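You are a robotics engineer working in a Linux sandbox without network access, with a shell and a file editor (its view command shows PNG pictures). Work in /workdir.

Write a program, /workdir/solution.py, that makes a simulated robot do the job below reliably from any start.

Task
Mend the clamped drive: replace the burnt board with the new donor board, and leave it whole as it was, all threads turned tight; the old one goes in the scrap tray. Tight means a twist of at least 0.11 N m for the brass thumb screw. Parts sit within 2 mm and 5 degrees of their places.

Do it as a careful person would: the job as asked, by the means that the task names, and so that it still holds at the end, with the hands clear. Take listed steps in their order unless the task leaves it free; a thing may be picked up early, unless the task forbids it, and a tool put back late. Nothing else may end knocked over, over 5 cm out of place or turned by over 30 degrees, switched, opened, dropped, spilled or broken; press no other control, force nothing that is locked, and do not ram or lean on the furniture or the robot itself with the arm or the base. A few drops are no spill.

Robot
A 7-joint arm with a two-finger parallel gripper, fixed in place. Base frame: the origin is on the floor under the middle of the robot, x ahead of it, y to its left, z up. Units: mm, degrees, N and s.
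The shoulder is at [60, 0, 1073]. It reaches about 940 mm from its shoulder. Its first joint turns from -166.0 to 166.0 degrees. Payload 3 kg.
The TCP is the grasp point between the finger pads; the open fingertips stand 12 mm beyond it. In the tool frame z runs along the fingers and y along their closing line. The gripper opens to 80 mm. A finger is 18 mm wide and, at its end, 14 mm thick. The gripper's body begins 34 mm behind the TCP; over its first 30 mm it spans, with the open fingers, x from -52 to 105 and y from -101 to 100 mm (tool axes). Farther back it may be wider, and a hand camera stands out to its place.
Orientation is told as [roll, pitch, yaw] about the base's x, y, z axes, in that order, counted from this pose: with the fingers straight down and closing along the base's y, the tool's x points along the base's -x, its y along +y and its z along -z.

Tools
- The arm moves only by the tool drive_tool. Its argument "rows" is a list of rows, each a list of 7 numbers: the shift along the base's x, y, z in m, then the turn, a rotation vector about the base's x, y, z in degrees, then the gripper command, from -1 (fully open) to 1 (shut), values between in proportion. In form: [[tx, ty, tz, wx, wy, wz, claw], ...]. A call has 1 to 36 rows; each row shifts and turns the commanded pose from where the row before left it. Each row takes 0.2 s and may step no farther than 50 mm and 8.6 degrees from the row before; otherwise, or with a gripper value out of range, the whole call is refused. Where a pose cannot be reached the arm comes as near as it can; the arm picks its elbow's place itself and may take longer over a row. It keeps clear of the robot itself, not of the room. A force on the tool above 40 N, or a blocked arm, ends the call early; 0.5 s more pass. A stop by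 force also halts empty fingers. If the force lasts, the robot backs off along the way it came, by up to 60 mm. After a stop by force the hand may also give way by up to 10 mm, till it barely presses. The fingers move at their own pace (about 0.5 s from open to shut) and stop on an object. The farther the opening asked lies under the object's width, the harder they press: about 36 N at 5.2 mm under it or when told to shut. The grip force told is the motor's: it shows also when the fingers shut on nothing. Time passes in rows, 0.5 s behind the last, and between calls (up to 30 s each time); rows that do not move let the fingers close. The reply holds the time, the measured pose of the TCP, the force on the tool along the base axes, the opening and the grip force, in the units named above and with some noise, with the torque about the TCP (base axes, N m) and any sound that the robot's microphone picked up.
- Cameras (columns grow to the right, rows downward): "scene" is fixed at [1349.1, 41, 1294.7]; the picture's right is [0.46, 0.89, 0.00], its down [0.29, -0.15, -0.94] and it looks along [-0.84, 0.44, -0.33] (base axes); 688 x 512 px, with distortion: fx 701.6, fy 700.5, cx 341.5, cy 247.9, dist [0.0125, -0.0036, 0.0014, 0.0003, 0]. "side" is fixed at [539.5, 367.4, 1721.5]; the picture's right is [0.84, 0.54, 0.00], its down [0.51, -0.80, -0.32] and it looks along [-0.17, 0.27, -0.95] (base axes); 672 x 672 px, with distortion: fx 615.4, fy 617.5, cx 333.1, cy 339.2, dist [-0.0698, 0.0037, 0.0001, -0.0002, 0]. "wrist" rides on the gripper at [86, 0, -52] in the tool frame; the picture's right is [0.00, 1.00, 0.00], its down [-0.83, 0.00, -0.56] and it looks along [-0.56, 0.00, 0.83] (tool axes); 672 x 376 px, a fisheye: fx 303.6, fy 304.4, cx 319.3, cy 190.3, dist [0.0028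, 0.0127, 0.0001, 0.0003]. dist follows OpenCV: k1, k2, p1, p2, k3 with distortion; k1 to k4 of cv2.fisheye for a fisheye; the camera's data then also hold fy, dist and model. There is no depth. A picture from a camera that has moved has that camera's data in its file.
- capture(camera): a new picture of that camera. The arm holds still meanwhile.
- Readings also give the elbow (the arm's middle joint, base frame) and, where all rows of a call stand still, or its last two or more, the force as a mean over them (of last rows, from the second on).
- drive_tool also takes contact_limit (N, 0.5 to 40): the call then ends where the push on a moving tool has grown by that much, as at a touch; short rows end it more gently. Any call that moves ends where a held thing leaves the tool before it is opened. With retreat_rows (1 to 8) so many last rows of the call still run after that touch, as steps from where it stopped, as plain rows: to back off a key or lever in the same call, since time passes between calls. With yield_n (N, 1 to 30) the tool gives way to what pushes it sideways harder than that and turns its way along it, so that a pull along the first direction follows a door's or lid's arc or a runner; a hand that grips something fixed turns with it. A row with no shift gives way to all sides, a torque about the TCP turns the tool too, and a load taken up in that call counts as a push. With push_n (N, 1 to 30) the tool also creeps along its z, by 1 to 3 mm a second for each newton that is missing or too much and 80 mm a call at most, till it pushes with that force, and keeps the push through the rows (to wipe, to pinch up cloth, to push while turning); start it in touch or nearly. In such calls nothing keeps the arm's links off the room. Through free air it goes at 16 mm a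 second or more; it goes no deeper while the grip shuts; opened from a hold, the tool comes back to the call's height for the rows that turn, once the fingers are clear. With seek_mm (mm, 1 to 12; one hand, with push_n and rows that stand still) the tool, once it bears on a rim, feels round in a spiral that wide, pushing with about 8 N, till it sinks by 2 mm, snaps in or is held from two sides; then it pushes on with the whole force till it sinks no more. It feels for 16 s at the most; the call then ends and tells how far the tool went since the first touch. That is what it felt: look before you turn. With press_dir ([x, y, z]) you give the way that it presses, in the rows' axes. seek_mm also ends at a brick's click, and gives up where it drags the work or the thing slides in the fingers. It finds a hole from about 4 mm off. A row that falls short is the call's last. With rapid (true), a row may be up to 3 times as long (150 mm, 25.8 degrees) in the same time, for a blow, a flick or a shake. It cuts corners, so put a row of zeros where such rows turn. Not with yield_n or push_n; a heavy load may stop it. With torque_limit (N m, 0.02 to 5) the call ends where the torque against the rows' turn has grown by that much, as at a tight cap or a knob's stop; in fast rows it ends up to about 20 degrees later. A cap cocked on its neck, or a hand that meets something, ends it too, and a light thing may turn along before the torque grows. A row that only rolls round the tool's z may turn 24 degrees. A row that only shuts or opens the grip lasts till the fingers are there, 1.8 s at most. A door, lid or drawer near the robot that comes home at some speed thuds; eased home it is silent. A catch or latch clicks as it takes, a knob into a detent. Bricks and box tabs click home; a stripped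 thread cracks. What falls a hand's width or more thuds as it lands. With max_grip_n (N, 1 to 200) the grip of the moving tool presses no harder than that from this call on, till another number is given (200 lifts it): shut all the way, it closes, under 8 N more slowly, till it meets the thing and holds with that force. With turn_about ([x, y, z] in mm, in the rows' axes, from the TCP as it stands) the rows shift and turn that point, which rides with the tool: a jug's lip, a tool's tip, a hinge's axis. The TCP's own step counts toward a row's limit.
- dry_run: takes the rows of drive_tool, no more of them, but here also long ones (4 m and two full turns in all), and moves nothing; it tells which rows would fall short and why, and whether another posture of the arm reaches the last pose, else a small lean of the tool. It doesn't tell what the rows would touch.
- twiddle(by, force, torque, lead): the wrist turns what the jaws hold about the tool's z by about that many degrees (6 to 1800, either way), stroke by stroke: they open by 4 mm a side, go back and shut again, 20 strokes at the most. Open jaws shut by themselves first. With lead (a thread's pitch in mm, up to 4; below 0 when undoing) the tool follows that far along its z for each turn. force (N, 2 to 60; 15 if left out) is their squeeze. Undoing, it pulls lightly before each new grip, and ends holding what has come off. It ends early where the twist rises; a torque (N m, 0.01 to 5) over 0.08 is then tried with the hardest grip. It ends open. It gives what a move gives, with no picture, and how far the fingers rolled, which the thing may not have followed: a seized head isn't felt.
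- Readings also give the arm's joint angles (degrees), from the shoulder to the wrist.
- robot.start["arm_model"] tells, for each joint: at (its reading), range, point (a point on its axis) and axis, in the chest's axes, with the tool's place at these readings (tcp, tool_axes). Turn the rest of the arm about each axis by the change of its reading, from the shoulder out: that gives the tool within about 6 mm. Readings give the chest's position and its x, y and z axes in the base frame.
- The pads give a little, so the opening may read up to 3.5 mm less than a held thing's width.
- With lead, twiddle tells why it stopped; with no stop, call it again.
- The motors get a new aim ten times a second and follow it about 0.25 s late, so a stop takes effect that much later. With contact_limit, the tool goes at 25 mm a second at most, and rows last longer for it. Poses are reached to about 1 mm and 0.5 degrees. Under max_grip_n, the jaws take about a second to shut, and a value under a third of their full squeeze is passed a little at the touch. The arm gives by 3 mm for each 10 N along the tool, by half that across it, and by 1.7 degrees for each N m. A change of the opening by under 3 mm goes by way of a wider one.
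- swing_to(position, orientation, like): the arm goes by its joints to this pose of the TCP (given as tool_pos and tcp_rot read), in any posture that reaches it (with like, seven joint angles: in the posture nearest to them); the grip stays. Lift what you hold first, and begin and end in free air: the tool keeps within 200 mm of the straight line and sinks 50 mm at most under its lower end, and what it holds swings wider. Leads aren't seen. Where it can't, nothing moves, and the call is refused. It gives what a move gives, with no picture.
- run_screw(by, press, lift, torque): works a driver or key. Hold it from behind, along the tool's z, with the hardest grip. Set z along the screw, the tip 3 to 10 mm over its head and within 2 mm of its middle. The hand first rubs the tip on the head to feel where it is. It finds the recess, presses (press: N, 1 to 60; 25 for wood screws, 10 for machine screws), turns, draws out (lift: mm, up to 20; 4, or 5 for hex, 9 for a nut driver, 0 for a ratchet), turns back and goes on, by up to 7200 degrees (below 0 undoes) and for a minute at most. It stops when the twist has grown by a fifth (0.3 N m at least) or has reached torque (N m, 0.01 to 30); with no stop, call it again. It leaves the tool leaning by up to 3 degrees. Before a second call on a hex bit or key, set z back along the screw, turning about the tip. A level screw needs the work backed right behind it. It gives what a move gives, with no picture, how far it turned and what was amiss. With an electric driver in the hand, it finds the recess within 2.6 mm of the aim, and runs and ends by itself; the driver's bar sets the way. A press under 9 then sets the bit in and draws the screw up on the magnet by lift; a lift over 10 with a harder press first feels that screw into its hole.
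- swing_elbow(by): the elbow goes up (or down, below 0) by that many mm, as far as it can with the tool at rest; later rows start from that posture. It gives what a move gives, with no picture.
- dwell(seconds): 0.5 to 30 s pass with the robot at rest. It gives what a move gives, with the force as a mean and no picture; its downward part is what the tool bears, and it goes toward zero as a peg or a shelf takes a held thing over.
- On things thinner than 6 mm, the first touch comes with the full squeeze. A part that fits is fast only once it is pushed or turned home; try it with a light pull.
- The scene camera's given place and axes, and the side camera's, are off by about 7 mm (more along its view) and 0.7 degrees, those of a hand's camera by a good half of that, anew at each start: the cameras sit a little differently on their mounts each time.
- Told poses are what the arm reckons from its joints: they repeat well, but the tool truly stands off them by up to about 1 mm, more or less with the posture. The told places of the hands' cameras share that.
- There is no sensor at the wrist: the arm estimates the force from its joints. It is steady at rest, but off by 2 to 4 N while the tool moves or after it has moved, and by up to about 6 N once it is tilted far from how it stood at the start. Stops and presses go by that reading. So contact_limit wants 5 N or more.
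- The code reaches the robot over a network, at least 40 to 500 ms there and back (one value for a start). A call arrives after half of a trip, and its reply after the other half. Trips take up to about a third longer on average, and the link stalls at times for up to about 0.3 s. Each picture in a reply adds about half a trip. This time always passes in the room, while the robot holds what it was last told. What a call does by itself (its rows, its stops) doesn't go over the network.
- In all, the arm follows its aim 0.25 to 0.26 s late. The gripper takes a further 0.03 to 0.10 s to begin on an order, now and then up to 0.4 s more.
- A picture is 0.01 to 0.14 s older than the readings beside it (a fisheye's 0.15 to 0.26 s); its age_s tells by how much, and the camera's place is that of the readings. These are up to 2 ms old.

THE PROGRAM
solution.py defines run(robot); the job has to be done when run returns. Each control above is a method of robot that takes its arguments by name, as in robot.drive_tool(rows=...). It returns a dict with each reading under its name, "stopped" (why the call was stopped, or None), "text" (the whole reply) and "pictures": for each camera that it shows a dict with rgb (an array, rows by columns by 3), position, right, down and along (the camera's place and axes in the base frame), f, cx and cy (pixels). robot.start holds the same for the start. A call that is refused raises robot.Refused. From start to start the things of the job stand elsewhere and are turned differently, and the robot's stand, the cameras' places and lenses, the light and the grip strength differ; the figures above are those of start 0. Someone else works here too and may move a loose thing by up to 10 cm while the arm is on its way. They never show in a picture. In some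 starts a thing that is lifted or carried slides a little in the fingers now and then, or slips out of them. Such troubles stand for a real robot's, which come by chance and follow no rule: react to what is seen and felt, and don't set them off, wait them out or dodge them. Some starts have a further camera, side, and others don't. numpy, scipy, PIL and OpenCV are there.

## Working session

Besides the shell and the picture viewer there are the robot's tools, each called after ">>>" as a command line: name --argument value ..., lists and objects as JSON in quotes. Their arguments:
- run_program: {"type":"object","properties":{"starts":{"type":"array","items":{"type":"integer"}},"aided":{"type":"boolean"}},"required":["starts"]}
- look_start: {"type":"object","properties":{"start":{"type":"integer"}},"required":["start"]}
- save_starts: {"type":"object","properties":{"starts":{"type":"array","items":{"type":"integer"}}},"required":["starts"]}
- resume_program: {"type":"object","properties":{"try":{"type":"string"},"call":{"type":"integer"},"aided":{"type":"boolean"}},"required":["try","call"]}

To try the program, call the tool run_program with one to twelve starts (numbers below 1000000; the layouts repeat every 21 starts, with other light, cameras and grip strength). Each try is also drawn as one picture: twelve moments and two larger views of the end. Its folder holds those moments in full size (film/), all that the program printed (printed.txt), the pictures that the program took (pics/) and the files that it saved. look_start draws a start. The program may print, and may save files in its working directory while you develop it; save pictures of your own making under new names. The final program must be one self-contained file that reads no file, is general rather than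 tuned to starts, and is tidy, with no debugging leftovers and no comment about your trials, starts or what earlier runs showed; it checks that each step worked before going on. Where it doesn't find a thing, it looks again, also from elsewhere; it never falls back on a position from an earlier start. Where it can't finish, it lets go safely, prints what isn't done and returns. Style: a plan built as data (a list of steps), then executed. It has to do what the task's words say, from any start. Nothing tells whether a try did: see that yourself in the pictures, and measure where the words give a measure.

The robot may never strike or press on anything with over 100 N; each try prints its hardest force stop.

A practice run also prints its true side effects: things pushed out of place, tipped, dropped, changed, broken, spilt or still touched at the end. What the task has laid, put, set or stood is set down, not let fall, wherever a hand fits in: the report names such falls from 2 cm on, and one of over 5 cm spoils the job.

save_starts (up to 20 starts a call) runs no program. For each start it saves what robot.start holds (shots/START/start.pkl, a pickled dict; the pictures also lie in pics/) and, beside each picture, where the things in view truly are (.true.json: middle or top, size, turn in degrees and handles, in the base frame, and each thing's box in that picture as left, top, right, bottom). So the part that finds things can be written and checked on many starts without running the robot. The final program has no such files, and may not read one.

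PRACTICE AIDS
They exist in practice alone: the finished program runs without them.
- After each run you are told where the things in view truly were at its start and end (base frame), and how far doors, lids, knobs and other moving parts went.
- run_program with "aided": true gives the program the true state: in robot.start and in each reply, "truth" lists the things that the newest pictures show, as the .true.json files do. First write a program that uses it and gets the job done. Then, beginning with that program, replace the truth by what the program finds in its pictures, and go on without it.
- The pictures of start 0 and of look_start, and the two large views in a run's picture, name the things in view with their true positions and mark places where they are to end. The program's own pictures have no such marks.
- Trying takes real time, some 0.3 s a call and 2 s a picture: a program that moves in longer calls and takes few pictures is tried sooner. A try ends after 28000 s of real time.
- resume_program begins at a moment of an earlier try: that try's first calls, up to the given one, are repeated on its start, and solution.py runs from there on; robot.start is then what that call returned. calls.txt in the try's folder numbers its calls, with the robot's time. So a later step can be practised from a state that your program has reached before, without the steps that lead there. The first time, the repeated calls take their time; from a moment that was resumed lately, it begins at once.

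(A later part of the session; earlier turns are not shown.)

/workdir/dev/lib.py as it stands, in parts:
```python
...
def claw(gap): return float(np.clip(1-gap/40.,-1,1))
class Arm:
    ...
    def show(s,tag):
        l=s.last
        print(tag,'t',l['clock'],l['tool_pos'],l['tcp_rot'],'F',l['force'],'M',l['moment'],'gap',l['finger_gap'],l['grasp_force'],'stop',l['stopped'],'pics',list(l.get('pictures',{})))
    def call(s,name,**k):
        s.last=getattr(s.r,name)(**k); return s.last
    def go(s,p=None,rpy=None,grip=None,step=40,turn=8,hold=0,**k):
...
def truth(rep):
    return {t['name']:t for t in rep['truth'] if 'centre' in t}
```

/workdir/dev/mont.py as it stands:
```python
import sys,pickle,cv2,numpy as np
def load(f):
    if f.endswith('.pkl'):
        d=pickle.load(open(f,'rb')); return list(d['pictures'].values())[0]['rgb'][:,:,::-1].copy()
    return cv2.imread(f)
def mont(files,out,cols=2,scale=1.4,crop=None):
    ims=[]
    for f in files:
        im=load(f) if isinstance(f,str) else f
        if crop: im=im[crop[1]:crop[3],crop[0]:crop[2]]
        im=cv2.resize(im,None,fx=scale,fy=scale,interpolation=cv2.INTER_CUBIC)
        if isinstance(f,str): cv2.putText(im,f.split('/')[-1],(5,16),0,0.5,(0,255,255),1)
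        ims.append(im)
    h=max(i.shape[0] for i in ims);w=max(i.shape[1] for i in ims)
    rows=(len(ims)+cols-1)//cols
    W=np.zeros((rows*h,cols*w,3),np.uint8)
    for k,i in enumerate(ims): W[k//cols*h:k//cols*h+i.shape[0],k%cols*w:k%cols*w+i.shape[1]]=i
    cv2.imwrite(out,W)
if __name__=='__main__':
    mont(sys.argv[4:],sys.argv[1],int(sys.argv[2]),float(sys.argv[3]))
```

>>> run_program --starts '[0]' --aided true

```text
start 0: the program ran to its end; ended at 147 s after 14 calls; force stops 0; side effects: swap screw is still touched; picture: runs/004_start0/film.png
truly, at the start (base frame, mm): donor board middle [203.0, 577.0, 770.0], turned -8.0 degrees; brass thumb screw middle [397.0, 633.0, 795.0], turned 0.0 degrees; burnt board middle [395.0, 635.0, 790.0], turned 0.0 degrees; scrap tray top [527.0, 540.0, 756.0], turned 0.0 degrees; screw rest middle [330.0, 490.0, 759.0], turned 0.0 degrees; board rest middle [203.0, 577.0, 759.0], turned -8.0 degrees; scrap tray middle [527.0, 540.0, 763.0], turned 0.0 degrees
truly, at the end (base frame, mm): donor board middle [203.0, 577.0, 770.0], turned -8.0 degrees; brass thumb screw middle [397.0, 633.0, 802.0], turned -172.0 degrees; burnt board middle [395.0, 635.0, 790.0], turned 0.0 degrees; scrap tray top [527.0, 540.0, 756.0], turned 0.0 degrees; screw rest middle [330.0, 490.0, 759.0], turned 0.0 degrees; scrap tray middle [527.0, 540.0, 763.0], turned 0.0 degrees; board rest middle [203.0, 577.0, 759.0], turned -8.0 degrees; yellow cloth middle [683.0, 564.0, 768.0], its own corners [[765.0, 545.0, 757.0], [706.0, 509.0, 751.0], [618.0, 481.0, 757.0], [687.0, 695.0, 751.0]], 35% lying open; leaflet middle [307.0, 956.0, 883.0], turned -6.0 degrees; ribbed case lid middle [5.0,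 635.0, 758.0], turned 12.0 degrees
w', 'centre': [397.0, 633.0, 796.0], 'size': [18.0, 18.0, 24.0], 'yaw': -1.0, 'tilt': 0, 'foot_top_z': [784.0, 808.0]}
clock: 95.5
tool_pos: [397.1, 633.1, 810.7]
tcp_rot: [0.4, -0.1, -89.8]
force: [-1.3, -0.3, 0.4]
mean force: [-1.59, -0.21, 0.52]
moment: [0.01, -0.26, -0.11]
finger_gap: 28.1
grasp_force: 0.1
joint angles: [30.3, 59.5, 42.8, 81.8, -45.1, 56.5, -185.8]
elbow: [292.9, 201.1, 1180.8]
chest position: [0.1, 0.0, 1073.0]
chest axes: [[1.0, 0.0, 0.0], [0.0, 1.0, 0.0], [0.0, 0.0, 1.0]]
fingers rolled: -360.0
strokes: 3
['stopped', 'text', 'clock', 'tool_pos', 'tcp_rot', 'force', 'mean force', 'moment', 'finger_gap', 'grasp_force', 'joint angles', 'elbow', 'chest position', 'chest axes', 'fingers rolled', 'strokes', 'truth', 'pictures']
    tw2 {'name': 'brass thumb screw', 'centre': [397.0, 633.0, 797.0], 'size': [18.0, 18.0, 24.0], 'yaw': -1.0, 'tilt': 0, 'foot_top_z': [785.0, 809.0]}
clock: 128.6
tool_pos: [397.1, 632.4, 811.4]
tcp_rot: [0.3, 0.0, -90.0]
force: [0.0, -0.9, -1.6]
mean force: [0.11, -0.64, -1.46]
moment: [0.15, -0.13, -0.03]
finger_gap: 28.1
grasp_force: 0.0
joint angles: [30.0, 59.5, 43.2, 82.0, -45.3, 56.5, -185.5]
elbow: [294.0, 200.0, 1182.0]
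chest position: [0.1, 0.0, 1073.0]
chest axes: [[1.0, 0.0, 0.0], [0.0, 1.0, 0.0], [0.0, 0.0, 1.0]]
fingers rolled: -360.0
strokes: 3
['stopped', 'text', 'clock', 'tool_pos', 'tcp_rot', 'force', 'mean force', 'moment', 'finger_gap', 'grasp_force', 'joint angles', 'elbow', 'chest position', 'chest axes', 'fingers rolled', 'strokes', 'truth', 'pictures']
    tw3 {'name': 'brass thumb screw', 'centre': [397.0, 633.0, 797.0], 'size': [18.0, 18.0, 24.0], 'yaw': -2.0, 'tilt': 0, 'foot_top_z': [785.0, 809.0]}
clock: 146.3
tool_pos: [397.3, 632.9, 816.9]
tcp_rot: [0.2, 0.1, -80.0]
force: [-0.6, -0.4, -0.7]
moment: [0.08, -0.11, -0.02]
finger_gap: 17.2
grasp_force: 17.6
joint angles: [28.9, 59.8, 44.9, 81.9, -46.5, 57.5, -195.1]
elbow: [296.9, 197.0, 1180.8]
chest position: [0.1, 0.0, 1073.0]
chest axes: [[1.0, 0.0, 0.0], [0.0, 1.0, 0.0], [0.0, 0.0, 1.0]]
fingers rolled: -190.0
strokes: 2
stopped: it has come off its thread and is still held
['stopped', 'text', 'clock', 'tool_pos', 'tcp_rot', 'force', 'moment', 'finger_gap', 'grasp_force', 'joint angles', 'elbow', 'chest position', 'chest axes', 'fingers rolled', 'strokes', 'truth', 'pictures']
    tw4 {'name': 'brass thumb screw', 'centre': [397.0, 633.0, 802.0], 'size': [18.0, 18.0, 24.0], 'yaw': -172.0, 'tilt': 1, 'foot_top_z': [790.0, 815.0]}
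```

```bash
cd /workdir; R=$(ls -d runs/* | tail -1); grep -v -E "^(chest|elbow)" $R/printed.txt | cut -c1-400; cat $R/calls.txt | cut -c1-150
```

```text
a t 3.1 [396.7, 633.4, 860.0] [-0.1, 0.1, 90.2] F [-1.0, 0.9, -0.6] M [-0.08, -0.21, -0.16] gap 33.5 0.2 stop None pics []
a t 4.7 [397.0, 632.6, 819.8] [-0.2, 0.0, 89.9] F [1.5, -0.1, 0.9] M [-0.12, 0.1, 0.09] gap 33.5 0.0 stop None pics []
a t 6.4 [396.9, 633.1, 808.2] [0.3, -0.2, 89.9] F [-0.8, 1.1, 1.7] M [-0.14, -0.12, 0.08] gap 33.5 0.0 stop None pics []
    pre {'name': 'brass thumb screw', 'centre': [397.0, 633.0, 795.0], 'size': [18.0, 18.0, 24.0], 'yaw': 0.0, 'tilt': 0, 'foot_top_z': [783.0, 807.0]}
clock: 31.4
tool_pos: [397.3, 633.0, 809.2]
tcp_rot: [-0.2, 0.1, -89.8]
force: [-0.5, 0.3, -0.4]
mean force: [-0.5, 0.49, -0.32]
moment: [-0.08, 0.06, -0.05]
finger_gap: 27.9
grasp_force: 0.1
joint angles: [31.1, 58.9, 41.3, 81.9, -42.9, 55.5, -186.9]
fingers rolled: -360.0
strokes: 3
['stopped', 'text', 'clock', 'tool_pos', 'tcp_rot', 'force', 'mean force', 'moment', 'finger_gap', 'grasp_force', 'joint angles', 'elbow', 'chest position', 'chest axes', 'fingers rolled', 'strokes', 'truth', 'pictures']
    tw0 {'name': 'brass thumb screw', 'centre': [397.0, 633.0, 795.0], 'size': [18.0, 18.0, 24.0], 'yaw': 0.0, 'tilt': 0, 'foot_top_z': [783.0, 807.0]}
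clock: 63.3
tool_pos: [397.2, 633.4, 810.2]
tcp_rot: [0.1, 0.0, -90.0]
force: [0.8, -0.9, 1.2]
mean force: [0.79, -0.8, 1.08]
moment: [0.02, 0.05, -0.2]
finger_gap: 28.2
grasp_force: 0.0
joint angles: [30.5, 59.5, 42.5, 81.7, -44.4, 56.3, -186.0]
fingers rolled: -360.0
strokes: 3
['stopped', 'text', 'clock', 'tool_pos', 'tcp_rot', 'force', 'mean force', 'moment', 'finger_gap', 'grasp_force', 'joint angles', 'elbow', 'chest position', 'chest axes', 'fingers rolled', 'strokes', 'truth', 'pictures']
    tw1 {'name': 'brass thumb screw', 'centre': [397.0, 633.0, 796.0], 'size': [18.0, 18.0, 24.0], 'yaw': -1.0, 'tilt': 0, 'foot_top_z': [784.0, 808.0]}
clock: 95.5
tool_pos: [397.1, 633.1, 810.7]
tcp_rot: [0.4, -0.1, -89.8]
force: [-1.3, -0.3, 0.4]
mean force: [-1.59, -0.21, 0.52]
moment: [0.01, -0.26, -0.11]
finger_gap: 28.1
grasp_force: 0.1
joint angles: [30.3, 59.5, 42.8, 81.8, -45.1, 56.5, -185.8]
fingers rolled: -360.0
strokes: 3
['stopped', 'text', 'clock', 'tool_pos', 'tcp_rot', 'force', 'mean force', 'moment', 'finger_gap', 'grasp_force', 'joint angles', 'elbow', 'chest position', 'chest axes', 'fingers rolled', 'strokes', 'truth', 'pictures']
    tw2 {'name': 'brass thumb screw', 'centre': [397.0, 633.0, 797.0], 'size': [18.0, 18.0, 24.0], 'yaw': -1.0, 'tilt': 0, 'foot_top_z': [785.0, 809.0]}
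clock: 128.6
tool_pos: [397.1, 632.4, 811.4]
tcp_rot: [0.3, 0.0, -90.0]
force: [0.0, -0.9, -1.6]
mean force: [0.11, -0.64, -1.46]
moment: [0.15, -0.13, -0.03]
finger_gap: 28.1
grasp_force: 0.0
joint angles: [30.0, 59.5, 43.2, 82.0, -45.3, 56.5, -185.5]
fingers rolled: -360.0
strokes: 3
['stopped', 'text', 'clock', 'tool_pos', 'tcp_rot', 'force', 'mean force', 'moment', 'finger_gap', 'grasp_force', 'joint angles', 'elbow', 'chest position', 'chest axes', 'fingers rolled', 'strokes', 'truth', 'pictures']
    tw3 {'name': 'brass thumb screw', 'centre': [397.0, 633.0, 797.0], 'size': [18.0, 18.0, 24.0], 'yaw': -2.0, 'tilt': 0, 'foot_top_z': [785.0, 809.0]}
clock: 146.3
tool_pos: [397.3, 632.9, 816.9]
tcp_rot: [0.2, 0.1, -80.0]
force: [-0.6, -0.4, -0.7]
moment: [0.08, -0.11, -0.02]
finger_gap: 17.2
grasp_force: 17.6
joint angles: [28.9, 59.8, 44.9, 81.9, -46.5, 57.5, -195.1]
fingers rolled: -190.0
strokes: 2
stopped: it has come off its thread and is still held
['stopped', 'text', 'clock', 'tool_pos', 'tcp_rot', 'force', 'moment', 'finger_gap', 'grasp_force', 'joint angles', 'elbow', 'chest position', 'chest axes', 'fingers rolled', 'strokes', 'truth', 'pictures']
    tw4 {'name': 'brass thumb screw', 'centre': [397.0, 633.0, 802.0], 'size': [18.0, 18.0, 24.0], 'yaw': -172.0, 'tilt': 1, 'foot_top_z': [790.0, 815.0]}
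1 3.1 s drive_tool
2 4.7 s drive_tool
3 6.4 s drive_tool
4 6.7 s capture
5 31.4 s twiddle
6 31.7 s capture
7 63.3 s twiddle
8 63.6 s capture
9 95.5 s twiddle
10 95.8 s capture
11 128.6 s twiddle
12 128.9 s capture
13 146.3 s twiddle
14 146.6 s capture
```

View /workdir/runs/004_start0/film.png

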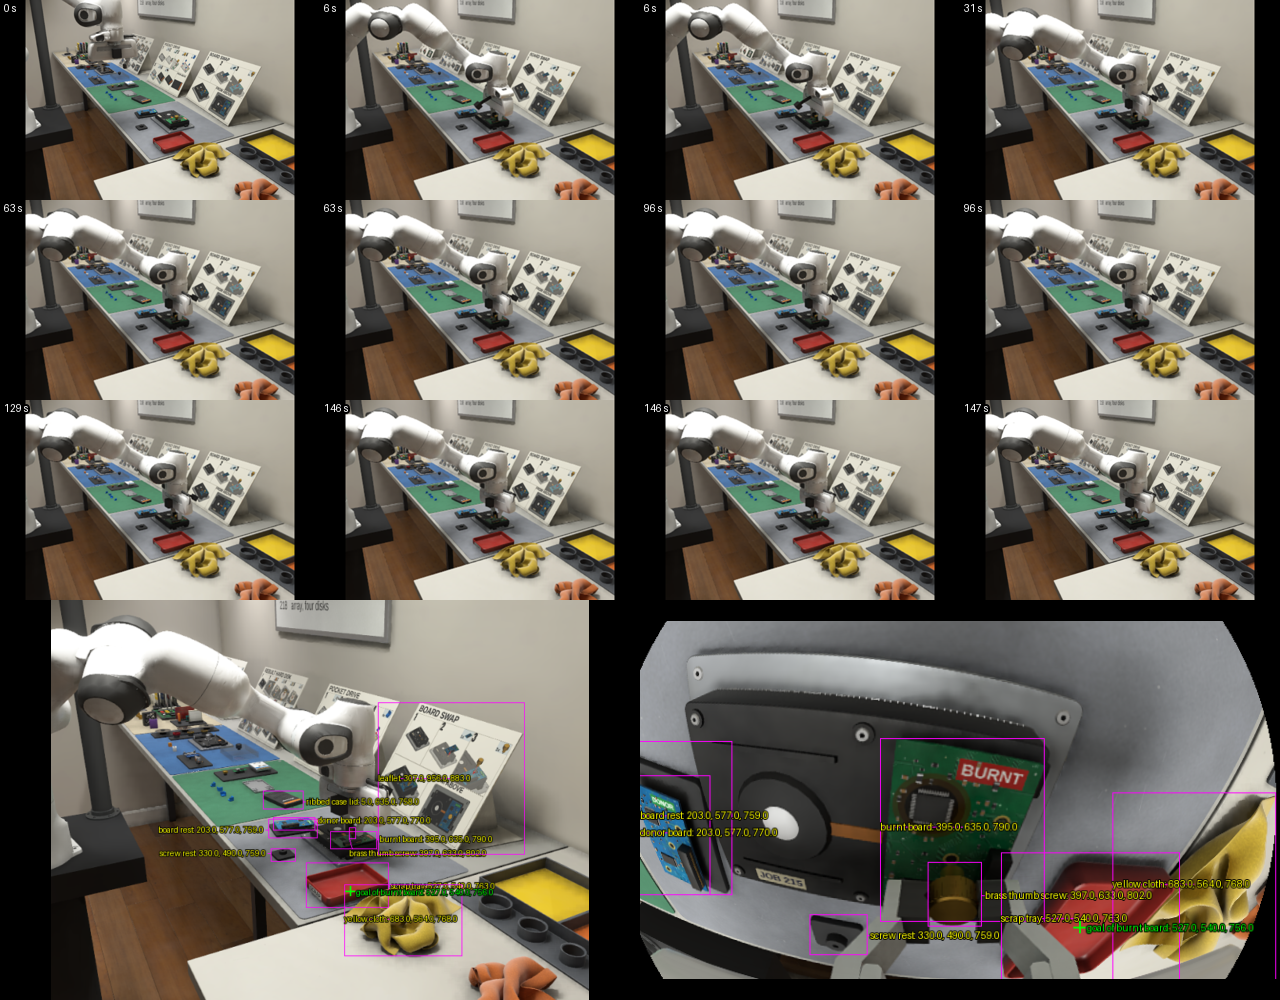

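```bash
cd /workdir/dev; R=../runs/004_start0; python3 mont.py /tmp/m.png 2 1.3 $R/snap_{pre,tw0,tw3,tw4}.pkl
```

```text
(no output)
```

View /tmp/m.png

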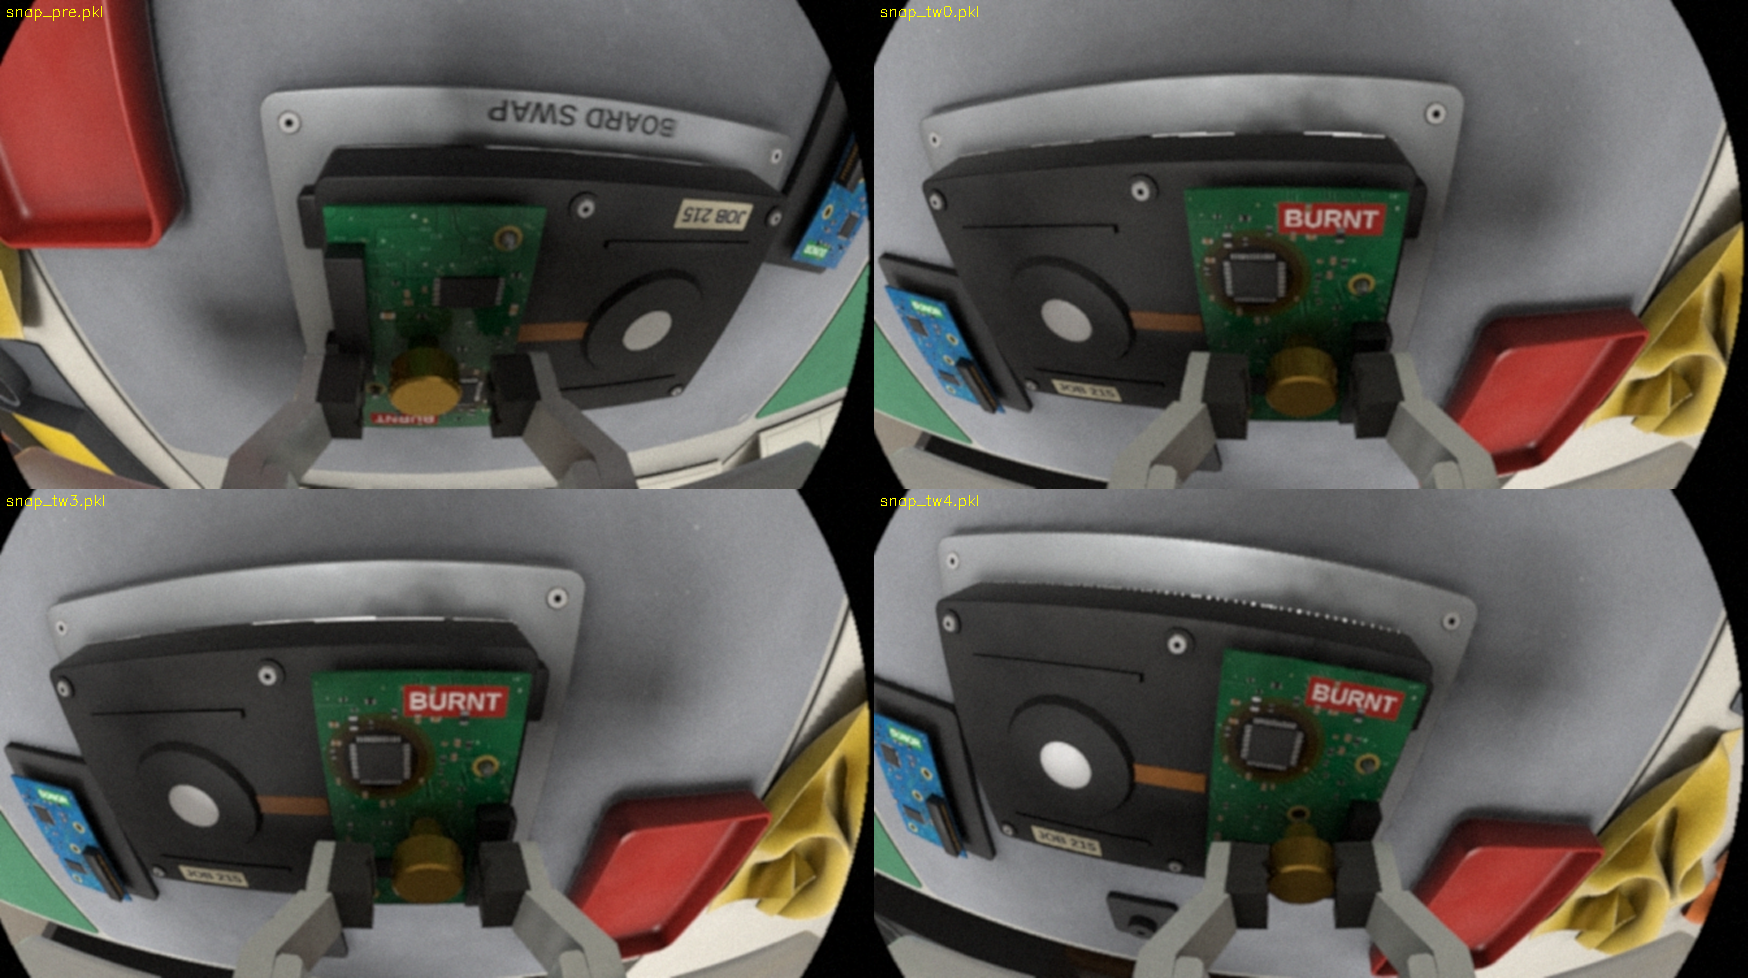

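```bash
cd /workdir/dev; cat >> lib.py <<'E'
def yaw_of(l):
    q=l['joint angles']; g=q[0]+q[2]-q[6]; y=l['tcp_rot'][2]
    return y+360*round((g-y)/360)
def goy(a,p,yaw,**k):
    while abs(yaw-yaw_of(a.last))>120:
        y=yaw_of(a.last); a.go(None,[0,0,y+np.sign(yaw-y)*100])
    return a.go(p,[0,0,yaw],**k)
def tr(a,tag,names=('brass thumb screw',)):
    l=a.r.capture(camera='wrist'); pickle.dump({**a.last,**l},open(f'snap_{tag}.pkl','wb'))
    T=truth(l)
    for n in names:
        t=T.get(n,{}); print('   ',tag,n,t.get('centre'),t.get('yaw'),t.get('tilt'))
E
cat > e3.py <<'E'
def run(robot):
    a=Arm(robot,grip=1.)
    B=('burnt board',)
    a.go([397,633,840],None,max_grip_n=20); a.show('up'); tr(a,'up')
    goy(a,[397,633,840],90); a.show('y90'); print(a.last['joint angles']); tr(a,'y90')
    a.go([330,490,840],[0,0,90]); a.go([330,490,800],[0,0,90],hold=2); a.show('over'); tr(a,'overrest')
    for i in range(3):
        a.go([330,490,795],[0,0,90],hold=2); a.show('over')
    tr(a,'overrest2')
    a.go([330,490,784],[0,0,90],step=2,contact_limit=6); a.show('down'); tr(a,'down')
    a.go(grip=claw(34),hold=3); a.show('open'); tr(a,'open')
    a.go([330,490,840],[0,0,90]); tr(a,'left')
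    a.go([395,635,840],[0,0,90],grip=claw(64),hold=2); tr(a,'overboard',B)
    a.go([395,635,805],[0,0,90],hold=2); a.show('ob')
    a.go([395,635,785],[0,0,90],step=2,contact_limit=6); a.show('touch'); tr(a,'touch',B)
    p=a.p; a.go([395,635,p[2]+2],[0,0,90],hold=2); a.show('back')
    a.go(grip=1,hold=6,max_grip_n=20); a.show('grip'); tr(a,'grip',B)
    a.go(a.p+[0,0,10],step=2); a.show('lift'); tr(a,'lift',B)
    a.go(a.p+[0,0,30]); a.show('lift'); 
    a.go([527,540,840],[0,0,90]); a.go([527,540,785],[0,0,90],hold=2); tr(a,'overtray',B)
    a.go([527,540,760],[0,0,90],step=2,contact_limit=6); a.show('touch'); tr(a,'intray',B)
    a.go(grip=claw(60),hold=3); a.show('open'); tr(a,'opentray',B)
    a.go([527,540,860],[0,0,90]); tr(a,'lefttray',B)
    a.go([395,665,860],[0,0,90],hold=2); tr(a,'bare1',B)
    a.go([395,655,815],[0,0,90],hold=2); tr(a,'bare2',B)
    a.go([395,605,810],[0,0,90],hold=2); tr(a,'bare3',B)
    a.go([410,635,815],[0,0,0],hold=2); tr(a,'bare4',B)
    a.go([410,635,860],[0,0,90],hold=2)
E
cat lib.py e3.py > ../solution.py
```

```text
(no output)
```

>>> resume_program --try "004_start0" --call 13 --aided true

```text
start 0: the program ran to its end; ended at 209 s after 47 calls; force stops 0; side effects: none; picture: runs/005_start0/film.png
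truly, at the start (base frame, mm): donor board middle [203.0, 577.0, 770.0], turned -8.0 degrees; brass thumb screw middle [397.0, 633.0, 795.0], turned 0.0 degrees; burnt board middle [395.0, 635.0, 790.0], turned 0.0 degrees; scrap tray top [527.0, 540.0, 756.0], turned 0.0 degrees; screw rest middle [330.0, 490.0, 759.0], turned 0.0 degrees; board rest middle [203.0, 577.0, 759.0], turned -8.0 degrees; scrap tray middle [527.0, 540.0, 763.0], turned 0.0 degrees
truly, at the end (base frame, mm): donor board middle [203.0, 577.0, 770.0], turned -8.0 degrees; brass thumb screw middle [330.0, 491.0, 773.0], turned -2.0 degrees; burnt board middle [525.0, 540.0, 760.0], turned 0.0 degrees; scrap tray top [526.0, 540.0, 756.0], turned 0.0 degrees; scrap tray middle [526.0, 540.0, 763.0], turned 0.0 degrees; screw rest middle [330.0, 490.0, 759.0], turned 0.0 degrees; board rest middle [203.0, 577.0, 759.0], turned -8.0 degrees; yellow cloth middle [683.0, 564.0, 768.0], its own corners [[765.0, 545.0, 757.0], [706.0, 509.0, 751.0], [618.0, 481.0, 757.0], [687.0, 695.0, 751.0]], 35% lying open; leaflet middle [307.0, 956.0, 883.0], turned -6.0 degrees; ribbed case lid middle [5.0, 635.0, 758.0], turned 12.0 degrees
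] -2.0 0
down t 164.8 [330.5, 490.5, 787.4] [0.1, -0.2, 89.7] F [1.0, -0.3, 0.2] M [-0.02, 0.05, -0.11] gap 17.0 21.8 stop stopped in row 6: the force on the tool changed by as much as was asked; the commanded pose now lies on the row's line, as far along as the tool got pics []
    down brass thumb screw [330.0, 491.0, 773.0] -2.0 0
open t 167.0 [330.5, 490.5, 787.4] [0.1, -0.2, 89.7] F [1.1, -0.4, 0.2] M [-0.04, 0.07, -0.11] gap 34.1 0.1 stop None pics []
    open brass thumb screw [330.0, 491.0, 773.0] -2.0 0
    left brass thumb screw [330.0, 491.0, 773.0] -2.0 0
    overboard burnt board [395.0, 635.0, 790.0] 0.0 0
ob t 172.7 [394.7, 634.7, 805.1] [-0.3, -0.1, 89.7] F [-0.1, 0.0, -0.2] M [-0.1, -0.03, -0.15] gap 64.0 0.0 stop None pics []
touch t 175.2 [395.1, 635.1, 794.3] [0.0, -0.1, 89.8] F [1.5, -1.4, -1.1] M [-0.02, 0.17, -0.15] gap 64.1 0.1 stop stopped in row 9: the force on the tool changed by as much as was asked; the commanded pose now lies on the row's line, as far along as the tool got pics []
    touch burnt board [395.0, 635.0, 790.0] 0.0 0
back t 177.0 [395.0, 635.2, 796.2] [-0.1, -0.1, 90.3] F [1.7, -0.5, -2.1] M [-0.01, 0.11, -0.09] gap 64.0 0.2 stop None pics []
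grip t 179.7 [395.0, 635.2, 796.2] [-0.1, -0.1, 90.3] F [1.4, -0.4, -2.2] M [-0.04, 0.07, -0.11] gap 49.4 16.6 stop None pics []
    grip burnt board [395.0, 635.0, 790.0] 0.0 0
lift t 181.9 [395.0, 635.4, 806.1] [-0.1, -0.1, 90.2] F [-0.3, 0.0, -2.8] M [0.01, -0.04, -0.18] gap 49.4 17.6 stop None pics []
    lift burnt board [395.0, 635.0, 800.0] 0.0 0
lift t 183.2 [394.6, 635.0, 835.7] [-0.1, -0.1, 90.3] F [0.7, -0.7, -1.0] M [0.02, 0.19, -0.18] gap 49.4 18.2 stop None pics []
    overtray burnt board [527.0, 539.0, 780.0] 0.0 1
touch t 190.1 [526.8, 540.7, 768.1] [0.0, -0.2, 89.9] F [-0.9, 0.4, 0.6] M [-0.02, -0.15, -0.08] gap 49.4 17.5 stop stopped in row 12: the force on the tool changed by as much as was asked; the commanded pose now lies on the row's line, as far along as the tool got pics []
    intray burnt board [527.0, 540.0, 762.0] 0.0 0
open t 192.2 [526.4, 539.6, 768.4] [0.0, -0.2, 89.8] F [-1.6, 1.8, -0.4] M [-0.13, -0.13, -0.18] gap 60.5 0.0 stop None pics []
    opentray burnt board [525.0, 540.0, 760.0] 0.0 0
    lefttray burnt board [525.0, 540.0, 760.0] 0.0 0
    bare1 burnt board [525.0, 540.0, 760.0] 0.0 0
    bare2 burnt board [525.0, 540.0, 760.0] 0.0 0
    bare3 burnt board [525.0, 540.0, 760.0] 0.0 0
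    bare4 burnt board [525.0, 540.0, 760.0] 0.0 0
```

```bash
cd /workdir; R=$(ls -d runs/* | tail -1); echo $R; cat $R/printed.txt | cut -c1-200
```

```text
runs/005_start0
up t 147.3 [397.1, 632.7, 839.4] [0.2, 0.1, -80.0] F [1.5, -2.2, -0.2] M [0.24, 0.07, -0.1] gap 17.0 22.1 stop None pics []
    up brass thumb screw [397.0, 632.0, 825.0] -172.0 1
y90 t 154.3 [397.3, 633.0, 839.6] [-0.3, -0.2, 90.2] F [0.5, -1.9, -0.1] M [0.35, 0.05, 0.04] gap 17.0 22.1 stop None pics []
[49.4, 47.0, 15.9, 84.9, -15.3, 50.0, -19.9]
    y90 brass thumb screw [397.0, 634.0, 826.0] -2.0 0
over t 157.9 [330.1, 489.8, 799.7] [-0.4, 0.0, 90.2] F [0.1, 0.8, -2.0] M [-0.18, 0.02, -0.13] gap 17.0 21.8 stop None pics []
    overrest brass thumb screw [330.0, 490.0, 785.0] -2.0 0
over t 159.7 [330.0, 489.7, 795.1] [0.3, 0.2, 89.7] F [-0.3, 1.3, -1.1] M [-0.28, -0.06, -0.03] gap 17.0 21.9 stop None pics []
over t 161.1 [330.0, 490.3, 795.1] [0.1, -0.2, 90.2] F [-0.1, -0.2, -0.5] M [-0.15, -0.04, 0.0] gap 17.0 21.8 stop None pics []
over t 162.4 [329.7, 489.7, 795.0] [-0.4, 0.0, 90.2] F [0.8, -1.0, 0.2] M [0.03, 0.05, -0.05] gap 17.0 21.8 stop None pics []
    overrest2 brass thumb screw [330.0, 490.0, 781.0] -2.0 0
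down t 164.8 [330.5, 490.5, 787.4] [0.1, -0.2, 89.7] F [1.0, -0.3, 0.2] M [-0.02, 0.05, -0.11] gap 17.0 21.8 stop stopped in row 6: the force on the tool changed by as much as was asked; the commanded
    down brass thumb screw [330.0, 491.0, 773.0] -2.0 0
open t 167.0 [330.5, 490.5, 787.4] [0.1, -0.2, 89.7] F [1.1, -0.4, 0.2] M [-0.04, 0.07, -0.11] gap 34.1 0.1 stop None pics []
    open brass thumb screw [330.0, 491.0, 773.0] -2.0 0
    left brass thumb screw [330.0, 491.0, 773.0] -2.0 0
    overboard burnt board [395.0, 635.0, 790.0] 0.0 0
ob t 172.7 [394.7, 634.7, 805.1] [-0.3, -0.1, 89.7] F [-0.1, 0.0, -0.2] M [-0.1, -0.03, -0.15] gap 64.0 0.0 stop None pics []
touch t 175.2 [395.1, 635.1, 794.3] [0.0, -0.1, 89.8] F [1.5, -1.4, -1.1] M [-0.02, 0.17, -0.15] gap 64.1 0.1 stop stopped in row 9: the force on the tool changed by as much as was asked; the commande
    touch burnt board [395.0, 635.0, 790.0] 0.0 0
back t 177.0 [395.0, 635.2, 796.2] [-0.1, -0.1, 90.3] F [1.7, -0.5, -2.1] M [-0.01, 0.11, -0.09] gap 64.0 0.2 stop None pics []
grip t 179.7 [395.0, 635.2, 796.2] [-0.1, -0.1, 90.3] F [1.4, -0.4, -2.2] M [-0.04, 0.07, -0.11] gap 49.4 16.6 stop None pics []
    grip burnt board [395.0, 635.0, 790.0] 0.0 0
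lift t 181.9 [395.0, 635.4, 806.1] [-0.1, -0.1, 90.2] F [-0.3, 0.0, -2.8] M [0.01, -0.04, -0.18] gap 49.4 17.6 stop None pics []
    lift burnt board [395.0, 635.0, 800.0] 0.0 0
lift t 183.2 [394.6, 635.0, 835.7] [-0.1, -0.1, 90.3] F [0.7, -0.7, -1.0] M [0.02, 0.19, -0.18] gap 49.4 18.2 stop None pics []
    overtray burnt board [527.0, 539.0, 780.0] 0.0 1
touch t 190.1 [526.8, 540.7, 768.1] [0.0, -0.2, 89.9] F [-0.9, 0.4, 0.6] M [-0.02, -0.15, -0.08] gap 49.4 17.5 stop stopped in row 12: the force on the tool changed by as much as was asked; the comman
    intray burnt board [527.0, 540.0, 762.0] 0.0 0
open t 192.2 [526.4, 539.6, 768.4] [0.0, -0.2, 89.8] F [-1.6, 1.8, -0.4] M [-0.13, -0.13, -0.18] gap 60.5 0.0 stop None pics []
    opentray burnt board [525.0, 540.0, 760.0] 0.0 0
    lefttray burnt board [525.0, 540.0, 760.0] 0.0 0
    bare1 burnt board [525.0, 540.0, 760.0] 0.0 0
    bare2 burnt board [525.0, 540.0, 760.0] 0.0 0
    bare3 burnt board [525.0, 540.0, 760.0] 0.0 0
    bare4 burnt board [525.0, 540.0, 760.0] 0.0 0
```

```bash
cd /workdir/dev; R=../runs/005_start0; python3 mont.py /tmp/m.png 3 1.0 $R/snap_{y90,overrest2,open,left,overboard,grip,lift,opentray,lefttray}.pkl;  python3 mont.py /tmp/m2.png 2 1.4 $R/snap_bare{1,2,3,4}.pkl
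```

```text
(no output)
```

View /tmp/m.png

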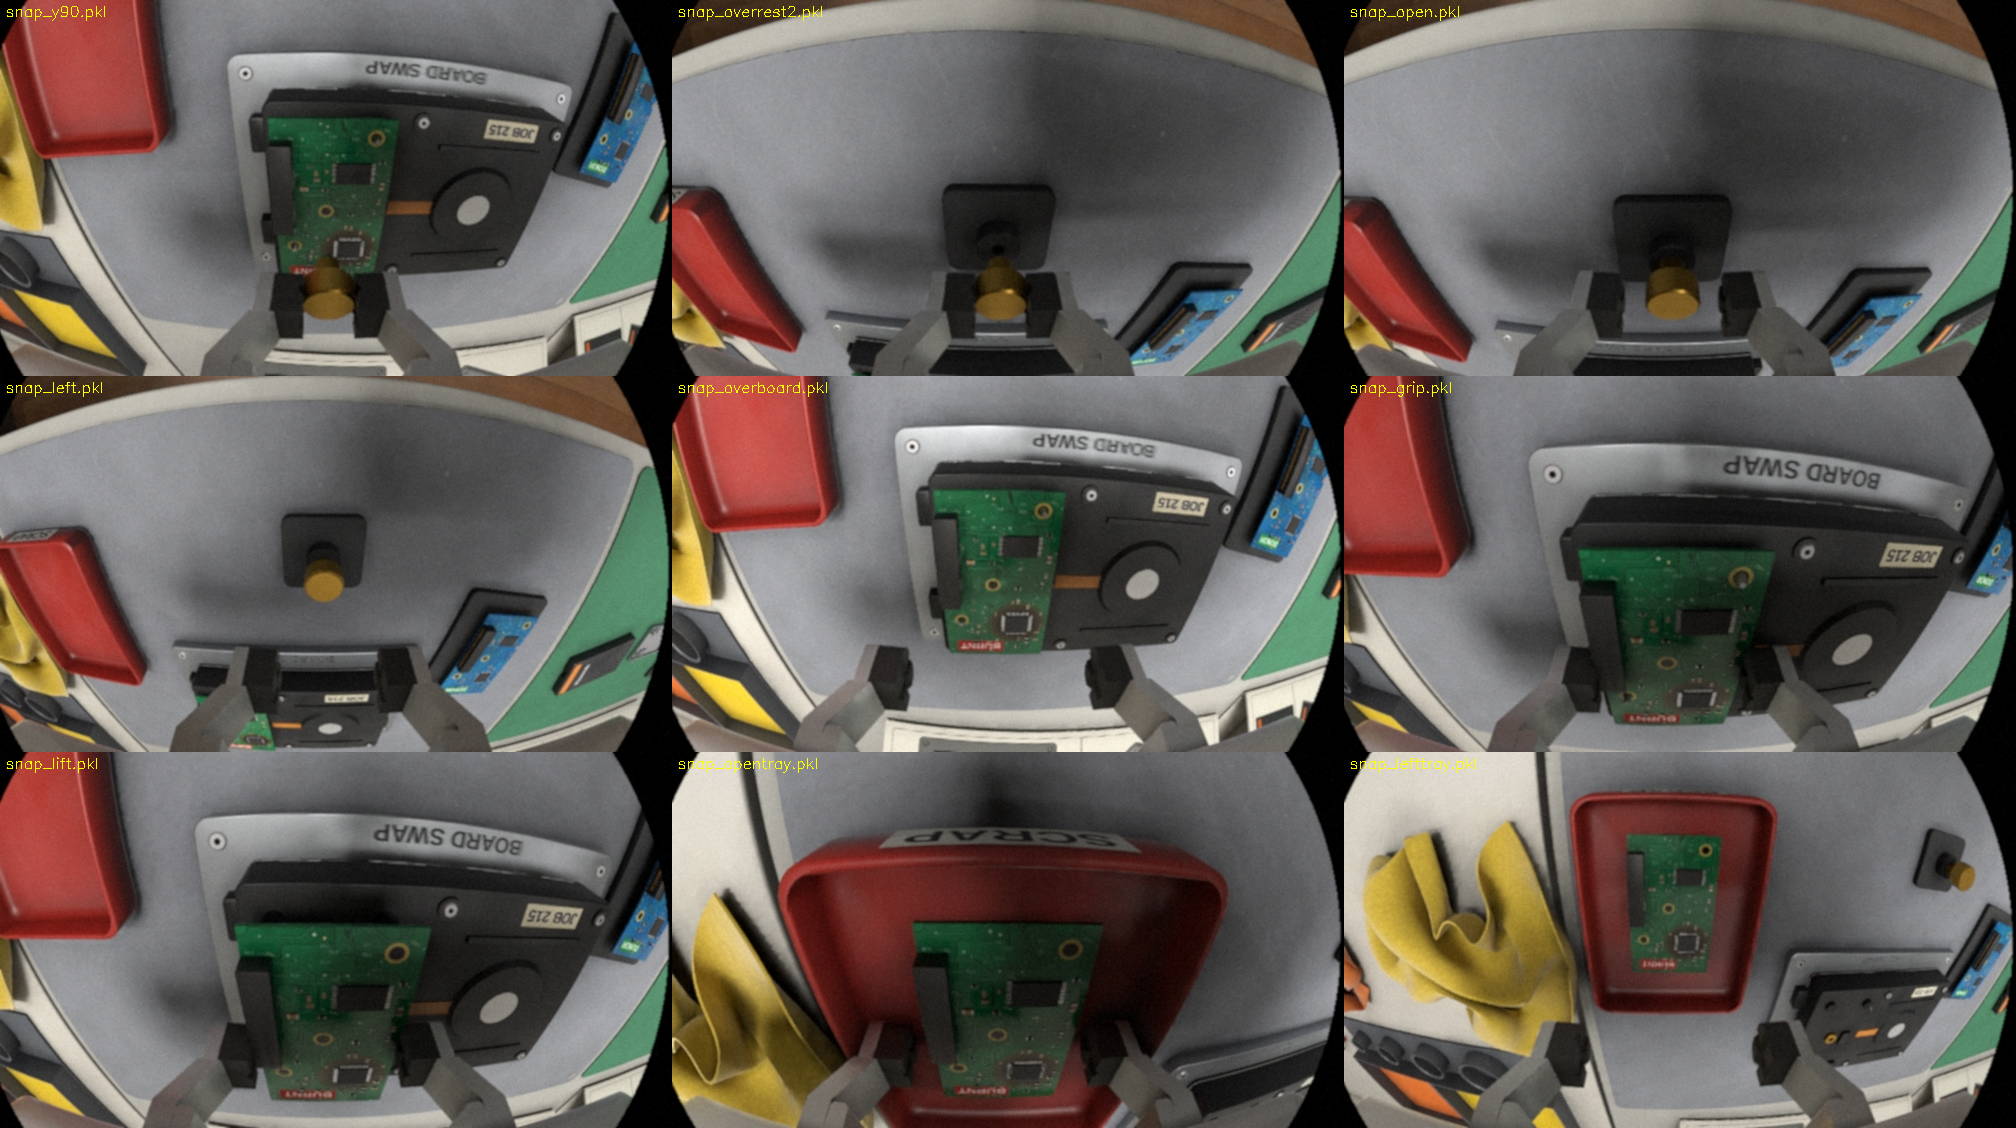

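View /tmp/m2.png

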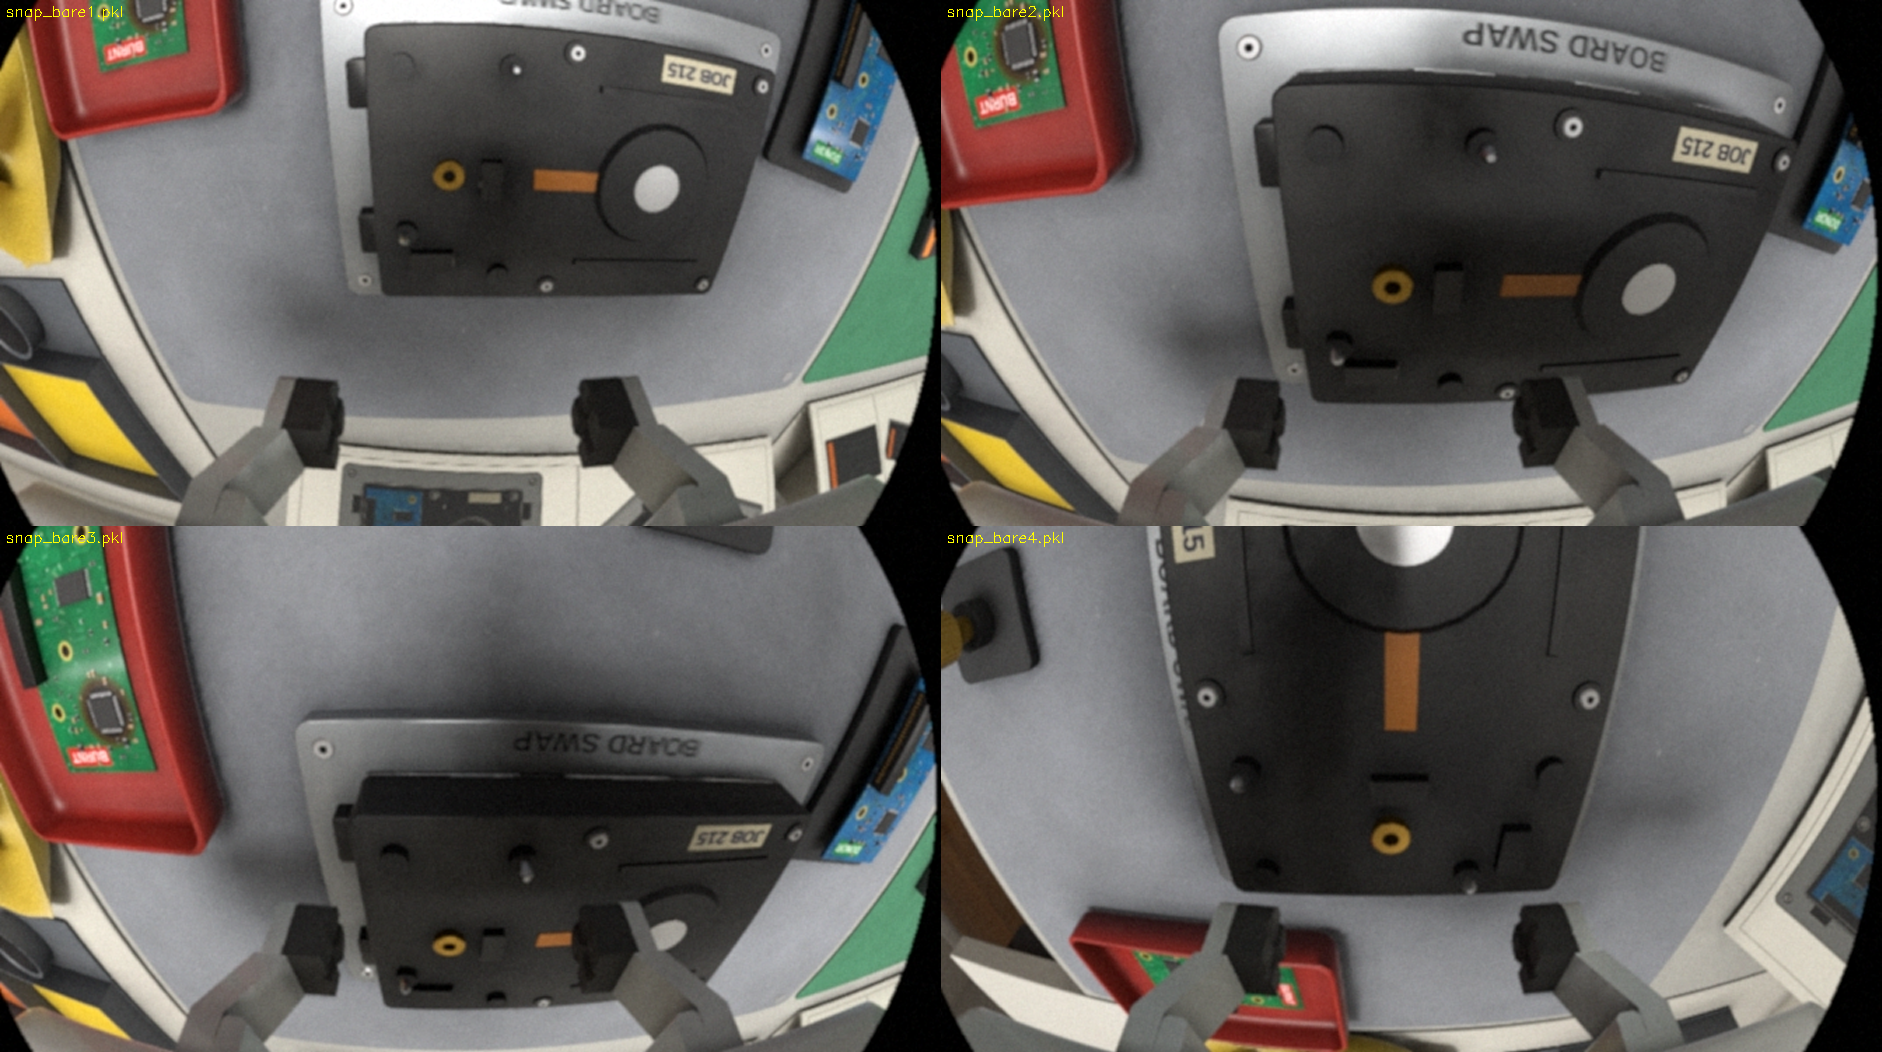

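```bash
cd /workdir/dev; cat > e4.py <<'E'
def run(robot):
    a=Arm(robot,grip=claw(64))
    B=('donor board',)
    a.go([203,577,860],[0,0,82]); a.go([203,577,790],[0,0,82],hold=2); a.show('od')
    a.go([203,577,765],[0,0,82],step=2,contact_limit=6); a.show('touch'); tr(a,'touch',B)
    a.go([203,577,776.2],[0,0,82],hold=2); a.show('back')
    a.go(grip=1,hold=6,max_grip_n=20); a.show('grip'); tr(a,'grip',B)
    a.go(a.p+[0,0,60]); a.show('lift'); tr(a,'lift',B)
    a.go([395,635,836],[0,0,90]); tr(a,'pedestal',B); a.go([395,635,806],[0,0,90],hold=2); a.show('over'); tr(a,'over',B)
    a.go([395,635,790],[0,0,90],step=2,contact_limit=6); a.show('touch'); tr(a,'seat',B)
    a.go(grip=claw(60),hold=3); a.show('open'); tr(a,'open',B)
    a.go([395,635,840],[0,0,90],grip=claw(60)); tr(a,'left',B)
    a.go([330,490.5,840],[0,0,90],grip=claw(34)); a.go([330,490.5,795],[0,0,90],hold=2);a.go([330,490.5,786.5],[0,0,90],hold=2,step=5)
    a.go(grip=1,hold=6,max_grip_n=20); a.show('grip'); tr(a,'gs')
    a.go(a.p+[0,0,50]); a.go([397,633,836],[0,0,90]); a.go([397,633,818],[0,0,90],hold=2); a.show('over'); tr(a,'os')
    a.go([397,633,805],[0,0,90],step=1.5,contact_limit=6); a.show('touch'); tr(a,'ts')
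    for i in range(6):
        a.call('twiddle',by=720,lead=0.7,force=20,torque=0.15); print(a.last['text']); tr(a,f'tw{i}')
        if a.last['stopped']: break
E
cat lib.py e4.py > ../solution.py
```

```text
(no output)
```

>>> resume_program --try "005_start0" --call 60 --aided true

```text
start 0: the program ran to its end; ended at 358 s after 36 calls; force stops 0; side effects: none; picture: runs/006_start0/film.png
truly, at the start (base frame, mm): donor board middle [203.0, 577.0, 770.0], turned -8.0 degrees; brass thumb screw middle [397.0, 633.0, 795.0], turned 0.0 degrees; burnt board middle [395.0, 635.0, 790.0], turned 0.0 degrees; scrap tray top [527.0, 540.0, 756.0], turned 0.0 degrees; screw rest middle [330.0, 490.0, 759.0], turned 0.0 degrees; board rest middle [203.0, 577.0, 759.0], turned -8.0 degrees; scrap tray middle [527.0, 540.0, 763.0], turned 0.0 degrees
truly, at the end (base frame, mm): donor board middle [395.0, 635.0, 790.0], turned -1.0 degrees; brass thumb screw middle [397.0, 633.0, 795.0], turned -21.0 degrees; burnt board middle [527.0, 540.0, 760.0], turned 0.0 degrees; scrap tray top [527.0, 540.0, 756.0], turned 0.0 degrees; screw rest middle [330.0, 490.0, 759.0], turned 0.0 degrees; scrap tray middle [527.0, 540.0, 763.0], turned 0.0 degrees; board rest middle [203.0, 577.0, 759.0], turned -8.0 degrees; yellow cloth middle [683.0, 564.0, 768.0], its own corners [[765.0, 545.0, 757.0], [706.0, 509.0, 751.0], [618.0, 481.0, 757.0], [687.0, 695.0, 751.0]], 35% lying open; leaflet middle [307.0, 956.0, 883.0], turned -6.0 degrees; ribbed case lid middle [5.0, 635.0, 758.0], turned 12.0 degrees
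the commanded pose now lies on the row's line, as far along as the tool got pics []
    seat donor board [395.0, 635.0, 790.0] -1.0 0
open t 230.8 [395.6, 634.8, 796.1] [0.2, 0.0, 89.7] F [2.4, 0.5, -0.8] M [0.07, 0.13, -0.07] gap 60.5 0.1 stop None pics []
    open donor board [395.0, 635.0, 790.0] -1.0 0
    left donor board [395.0, 635.0, 790.0] -1.0 0
grip t 240.4 [330.2, 490.8, 786.3] [0.0, 0.0, 89.8] F [0.8, 1.4, 0.4] M [-0.18, 0.11, -0.07] gap 17.2 17.7 stop None pics []
    gs brass thumb screw [330.0, 491.0, 773.0] -2.0 0
over t 244.9 [397.8, 633.4, 817.8] [-0.1, -0.2, 90.4] F [-1.4, 0.5, -1.0] M [0.07, -0.17, -0.1] gap 17.2 17.6 stop None pics []
    os brass thumb screw [398.0, 634.0, 805.0] -2.0 0
touch t 247.6 [397.3, 633.0, 811.0] [-0.1, -0.2, 89.9] F [0.7, 0.0, 1.7] M [0.01, 0.09, -0.1] gap 17.2 17.7 stop stopped in row 8: the force on the tool changed by as much as was asked; the commanded pose now lies on the row's line, as far along as the tool got pics []
    ts brass thumb screw [397.0, 633.0, 797.0] -2.0 0
clock: 296.0
tool_pos: [397.1, 632.6, 809.2]
tcp_rot: [-0.1, 0.2, 89.3]
force: [0.9, 0.7, -1.8]
mean force: [1.08, 0.67, -1.91]
moment: [-0.24, 0.24, 0.06]
finger_gap: 27.9
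grasp_force: 0.1
joint angles: [46.6, 51.1, 19.4, 83.6, -20.3, 48.9, -16.4]
elbow: [242.0, 233.0, 1211.0]
chest position: [0.1, 0.0, 1073.0]
chest axes: [[1.0, 0.0, 0.0], [0.0, 1.0, 0.0], [0.0, 0.0, 1.0]]
fingers rolled: 720.0
strokes: 6
    tw0 brass thumb screw [397.0, 633.0, 796.0] -3.0 0
clock: 344.6
tool_pos: [397.2, 633.4, 807.1]
tcp_rot: [-1.2, 0.3, 89.1]
force: [0.7, -2.0, -1.1]
mean force: [0.72, -2.08, -1.29]
moment: [0.0, -0.13, 0.01]
finger_gap: 28.1
grasp_force: 0.0
joint angles: [47.2, 51.2, 18.9, 83.6, -21.3, 48.5, -15.3]
elbow: [240.7, 235.2, 1210.0]
chest position: [0.1, 0.0, 1073.0]
chest axes: [[1.0, 0.0, 0.0], [0.0, 1.0, 0.0], [0.0, 0.0, 1.0]]
fingers rolled: 720.0
strokes: 6
    tw1 brass thumb screw [397.0, 633.0, 795.0] -3.0 0
clock: 357.0
tool_pos: [397.3, 632.8, 807.3]
tcp_rot: [-0.7, 0.0, 65.2]
force: [1.7, 0.6, -0.7]
mean force: [1.77, 0.63, -0.8]
moment: [-0.19, 0.16, 0.02]
finger_gap: 28.1
grasp_force: 0.1
joint angles: [50.2, 50.4, 14.9, 83.8, -16.5, 47.9, 5.9]
elbow: [232.1, 239.9, 1213.0]
chest position: [0.1, 0.0, 1073.0]
chest axes: [[1.0, 0.0, 0.0], [0.0, 1.0, 0.0], [0.0, 0.0, 1.0]]
fingers rolled: 12.0
strokes: 2
stopped: the twist at the wrist rose to the torque asked for
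    tw2 brass thumb screw [397.0, 633.0, 795.0] -21.0 0
```

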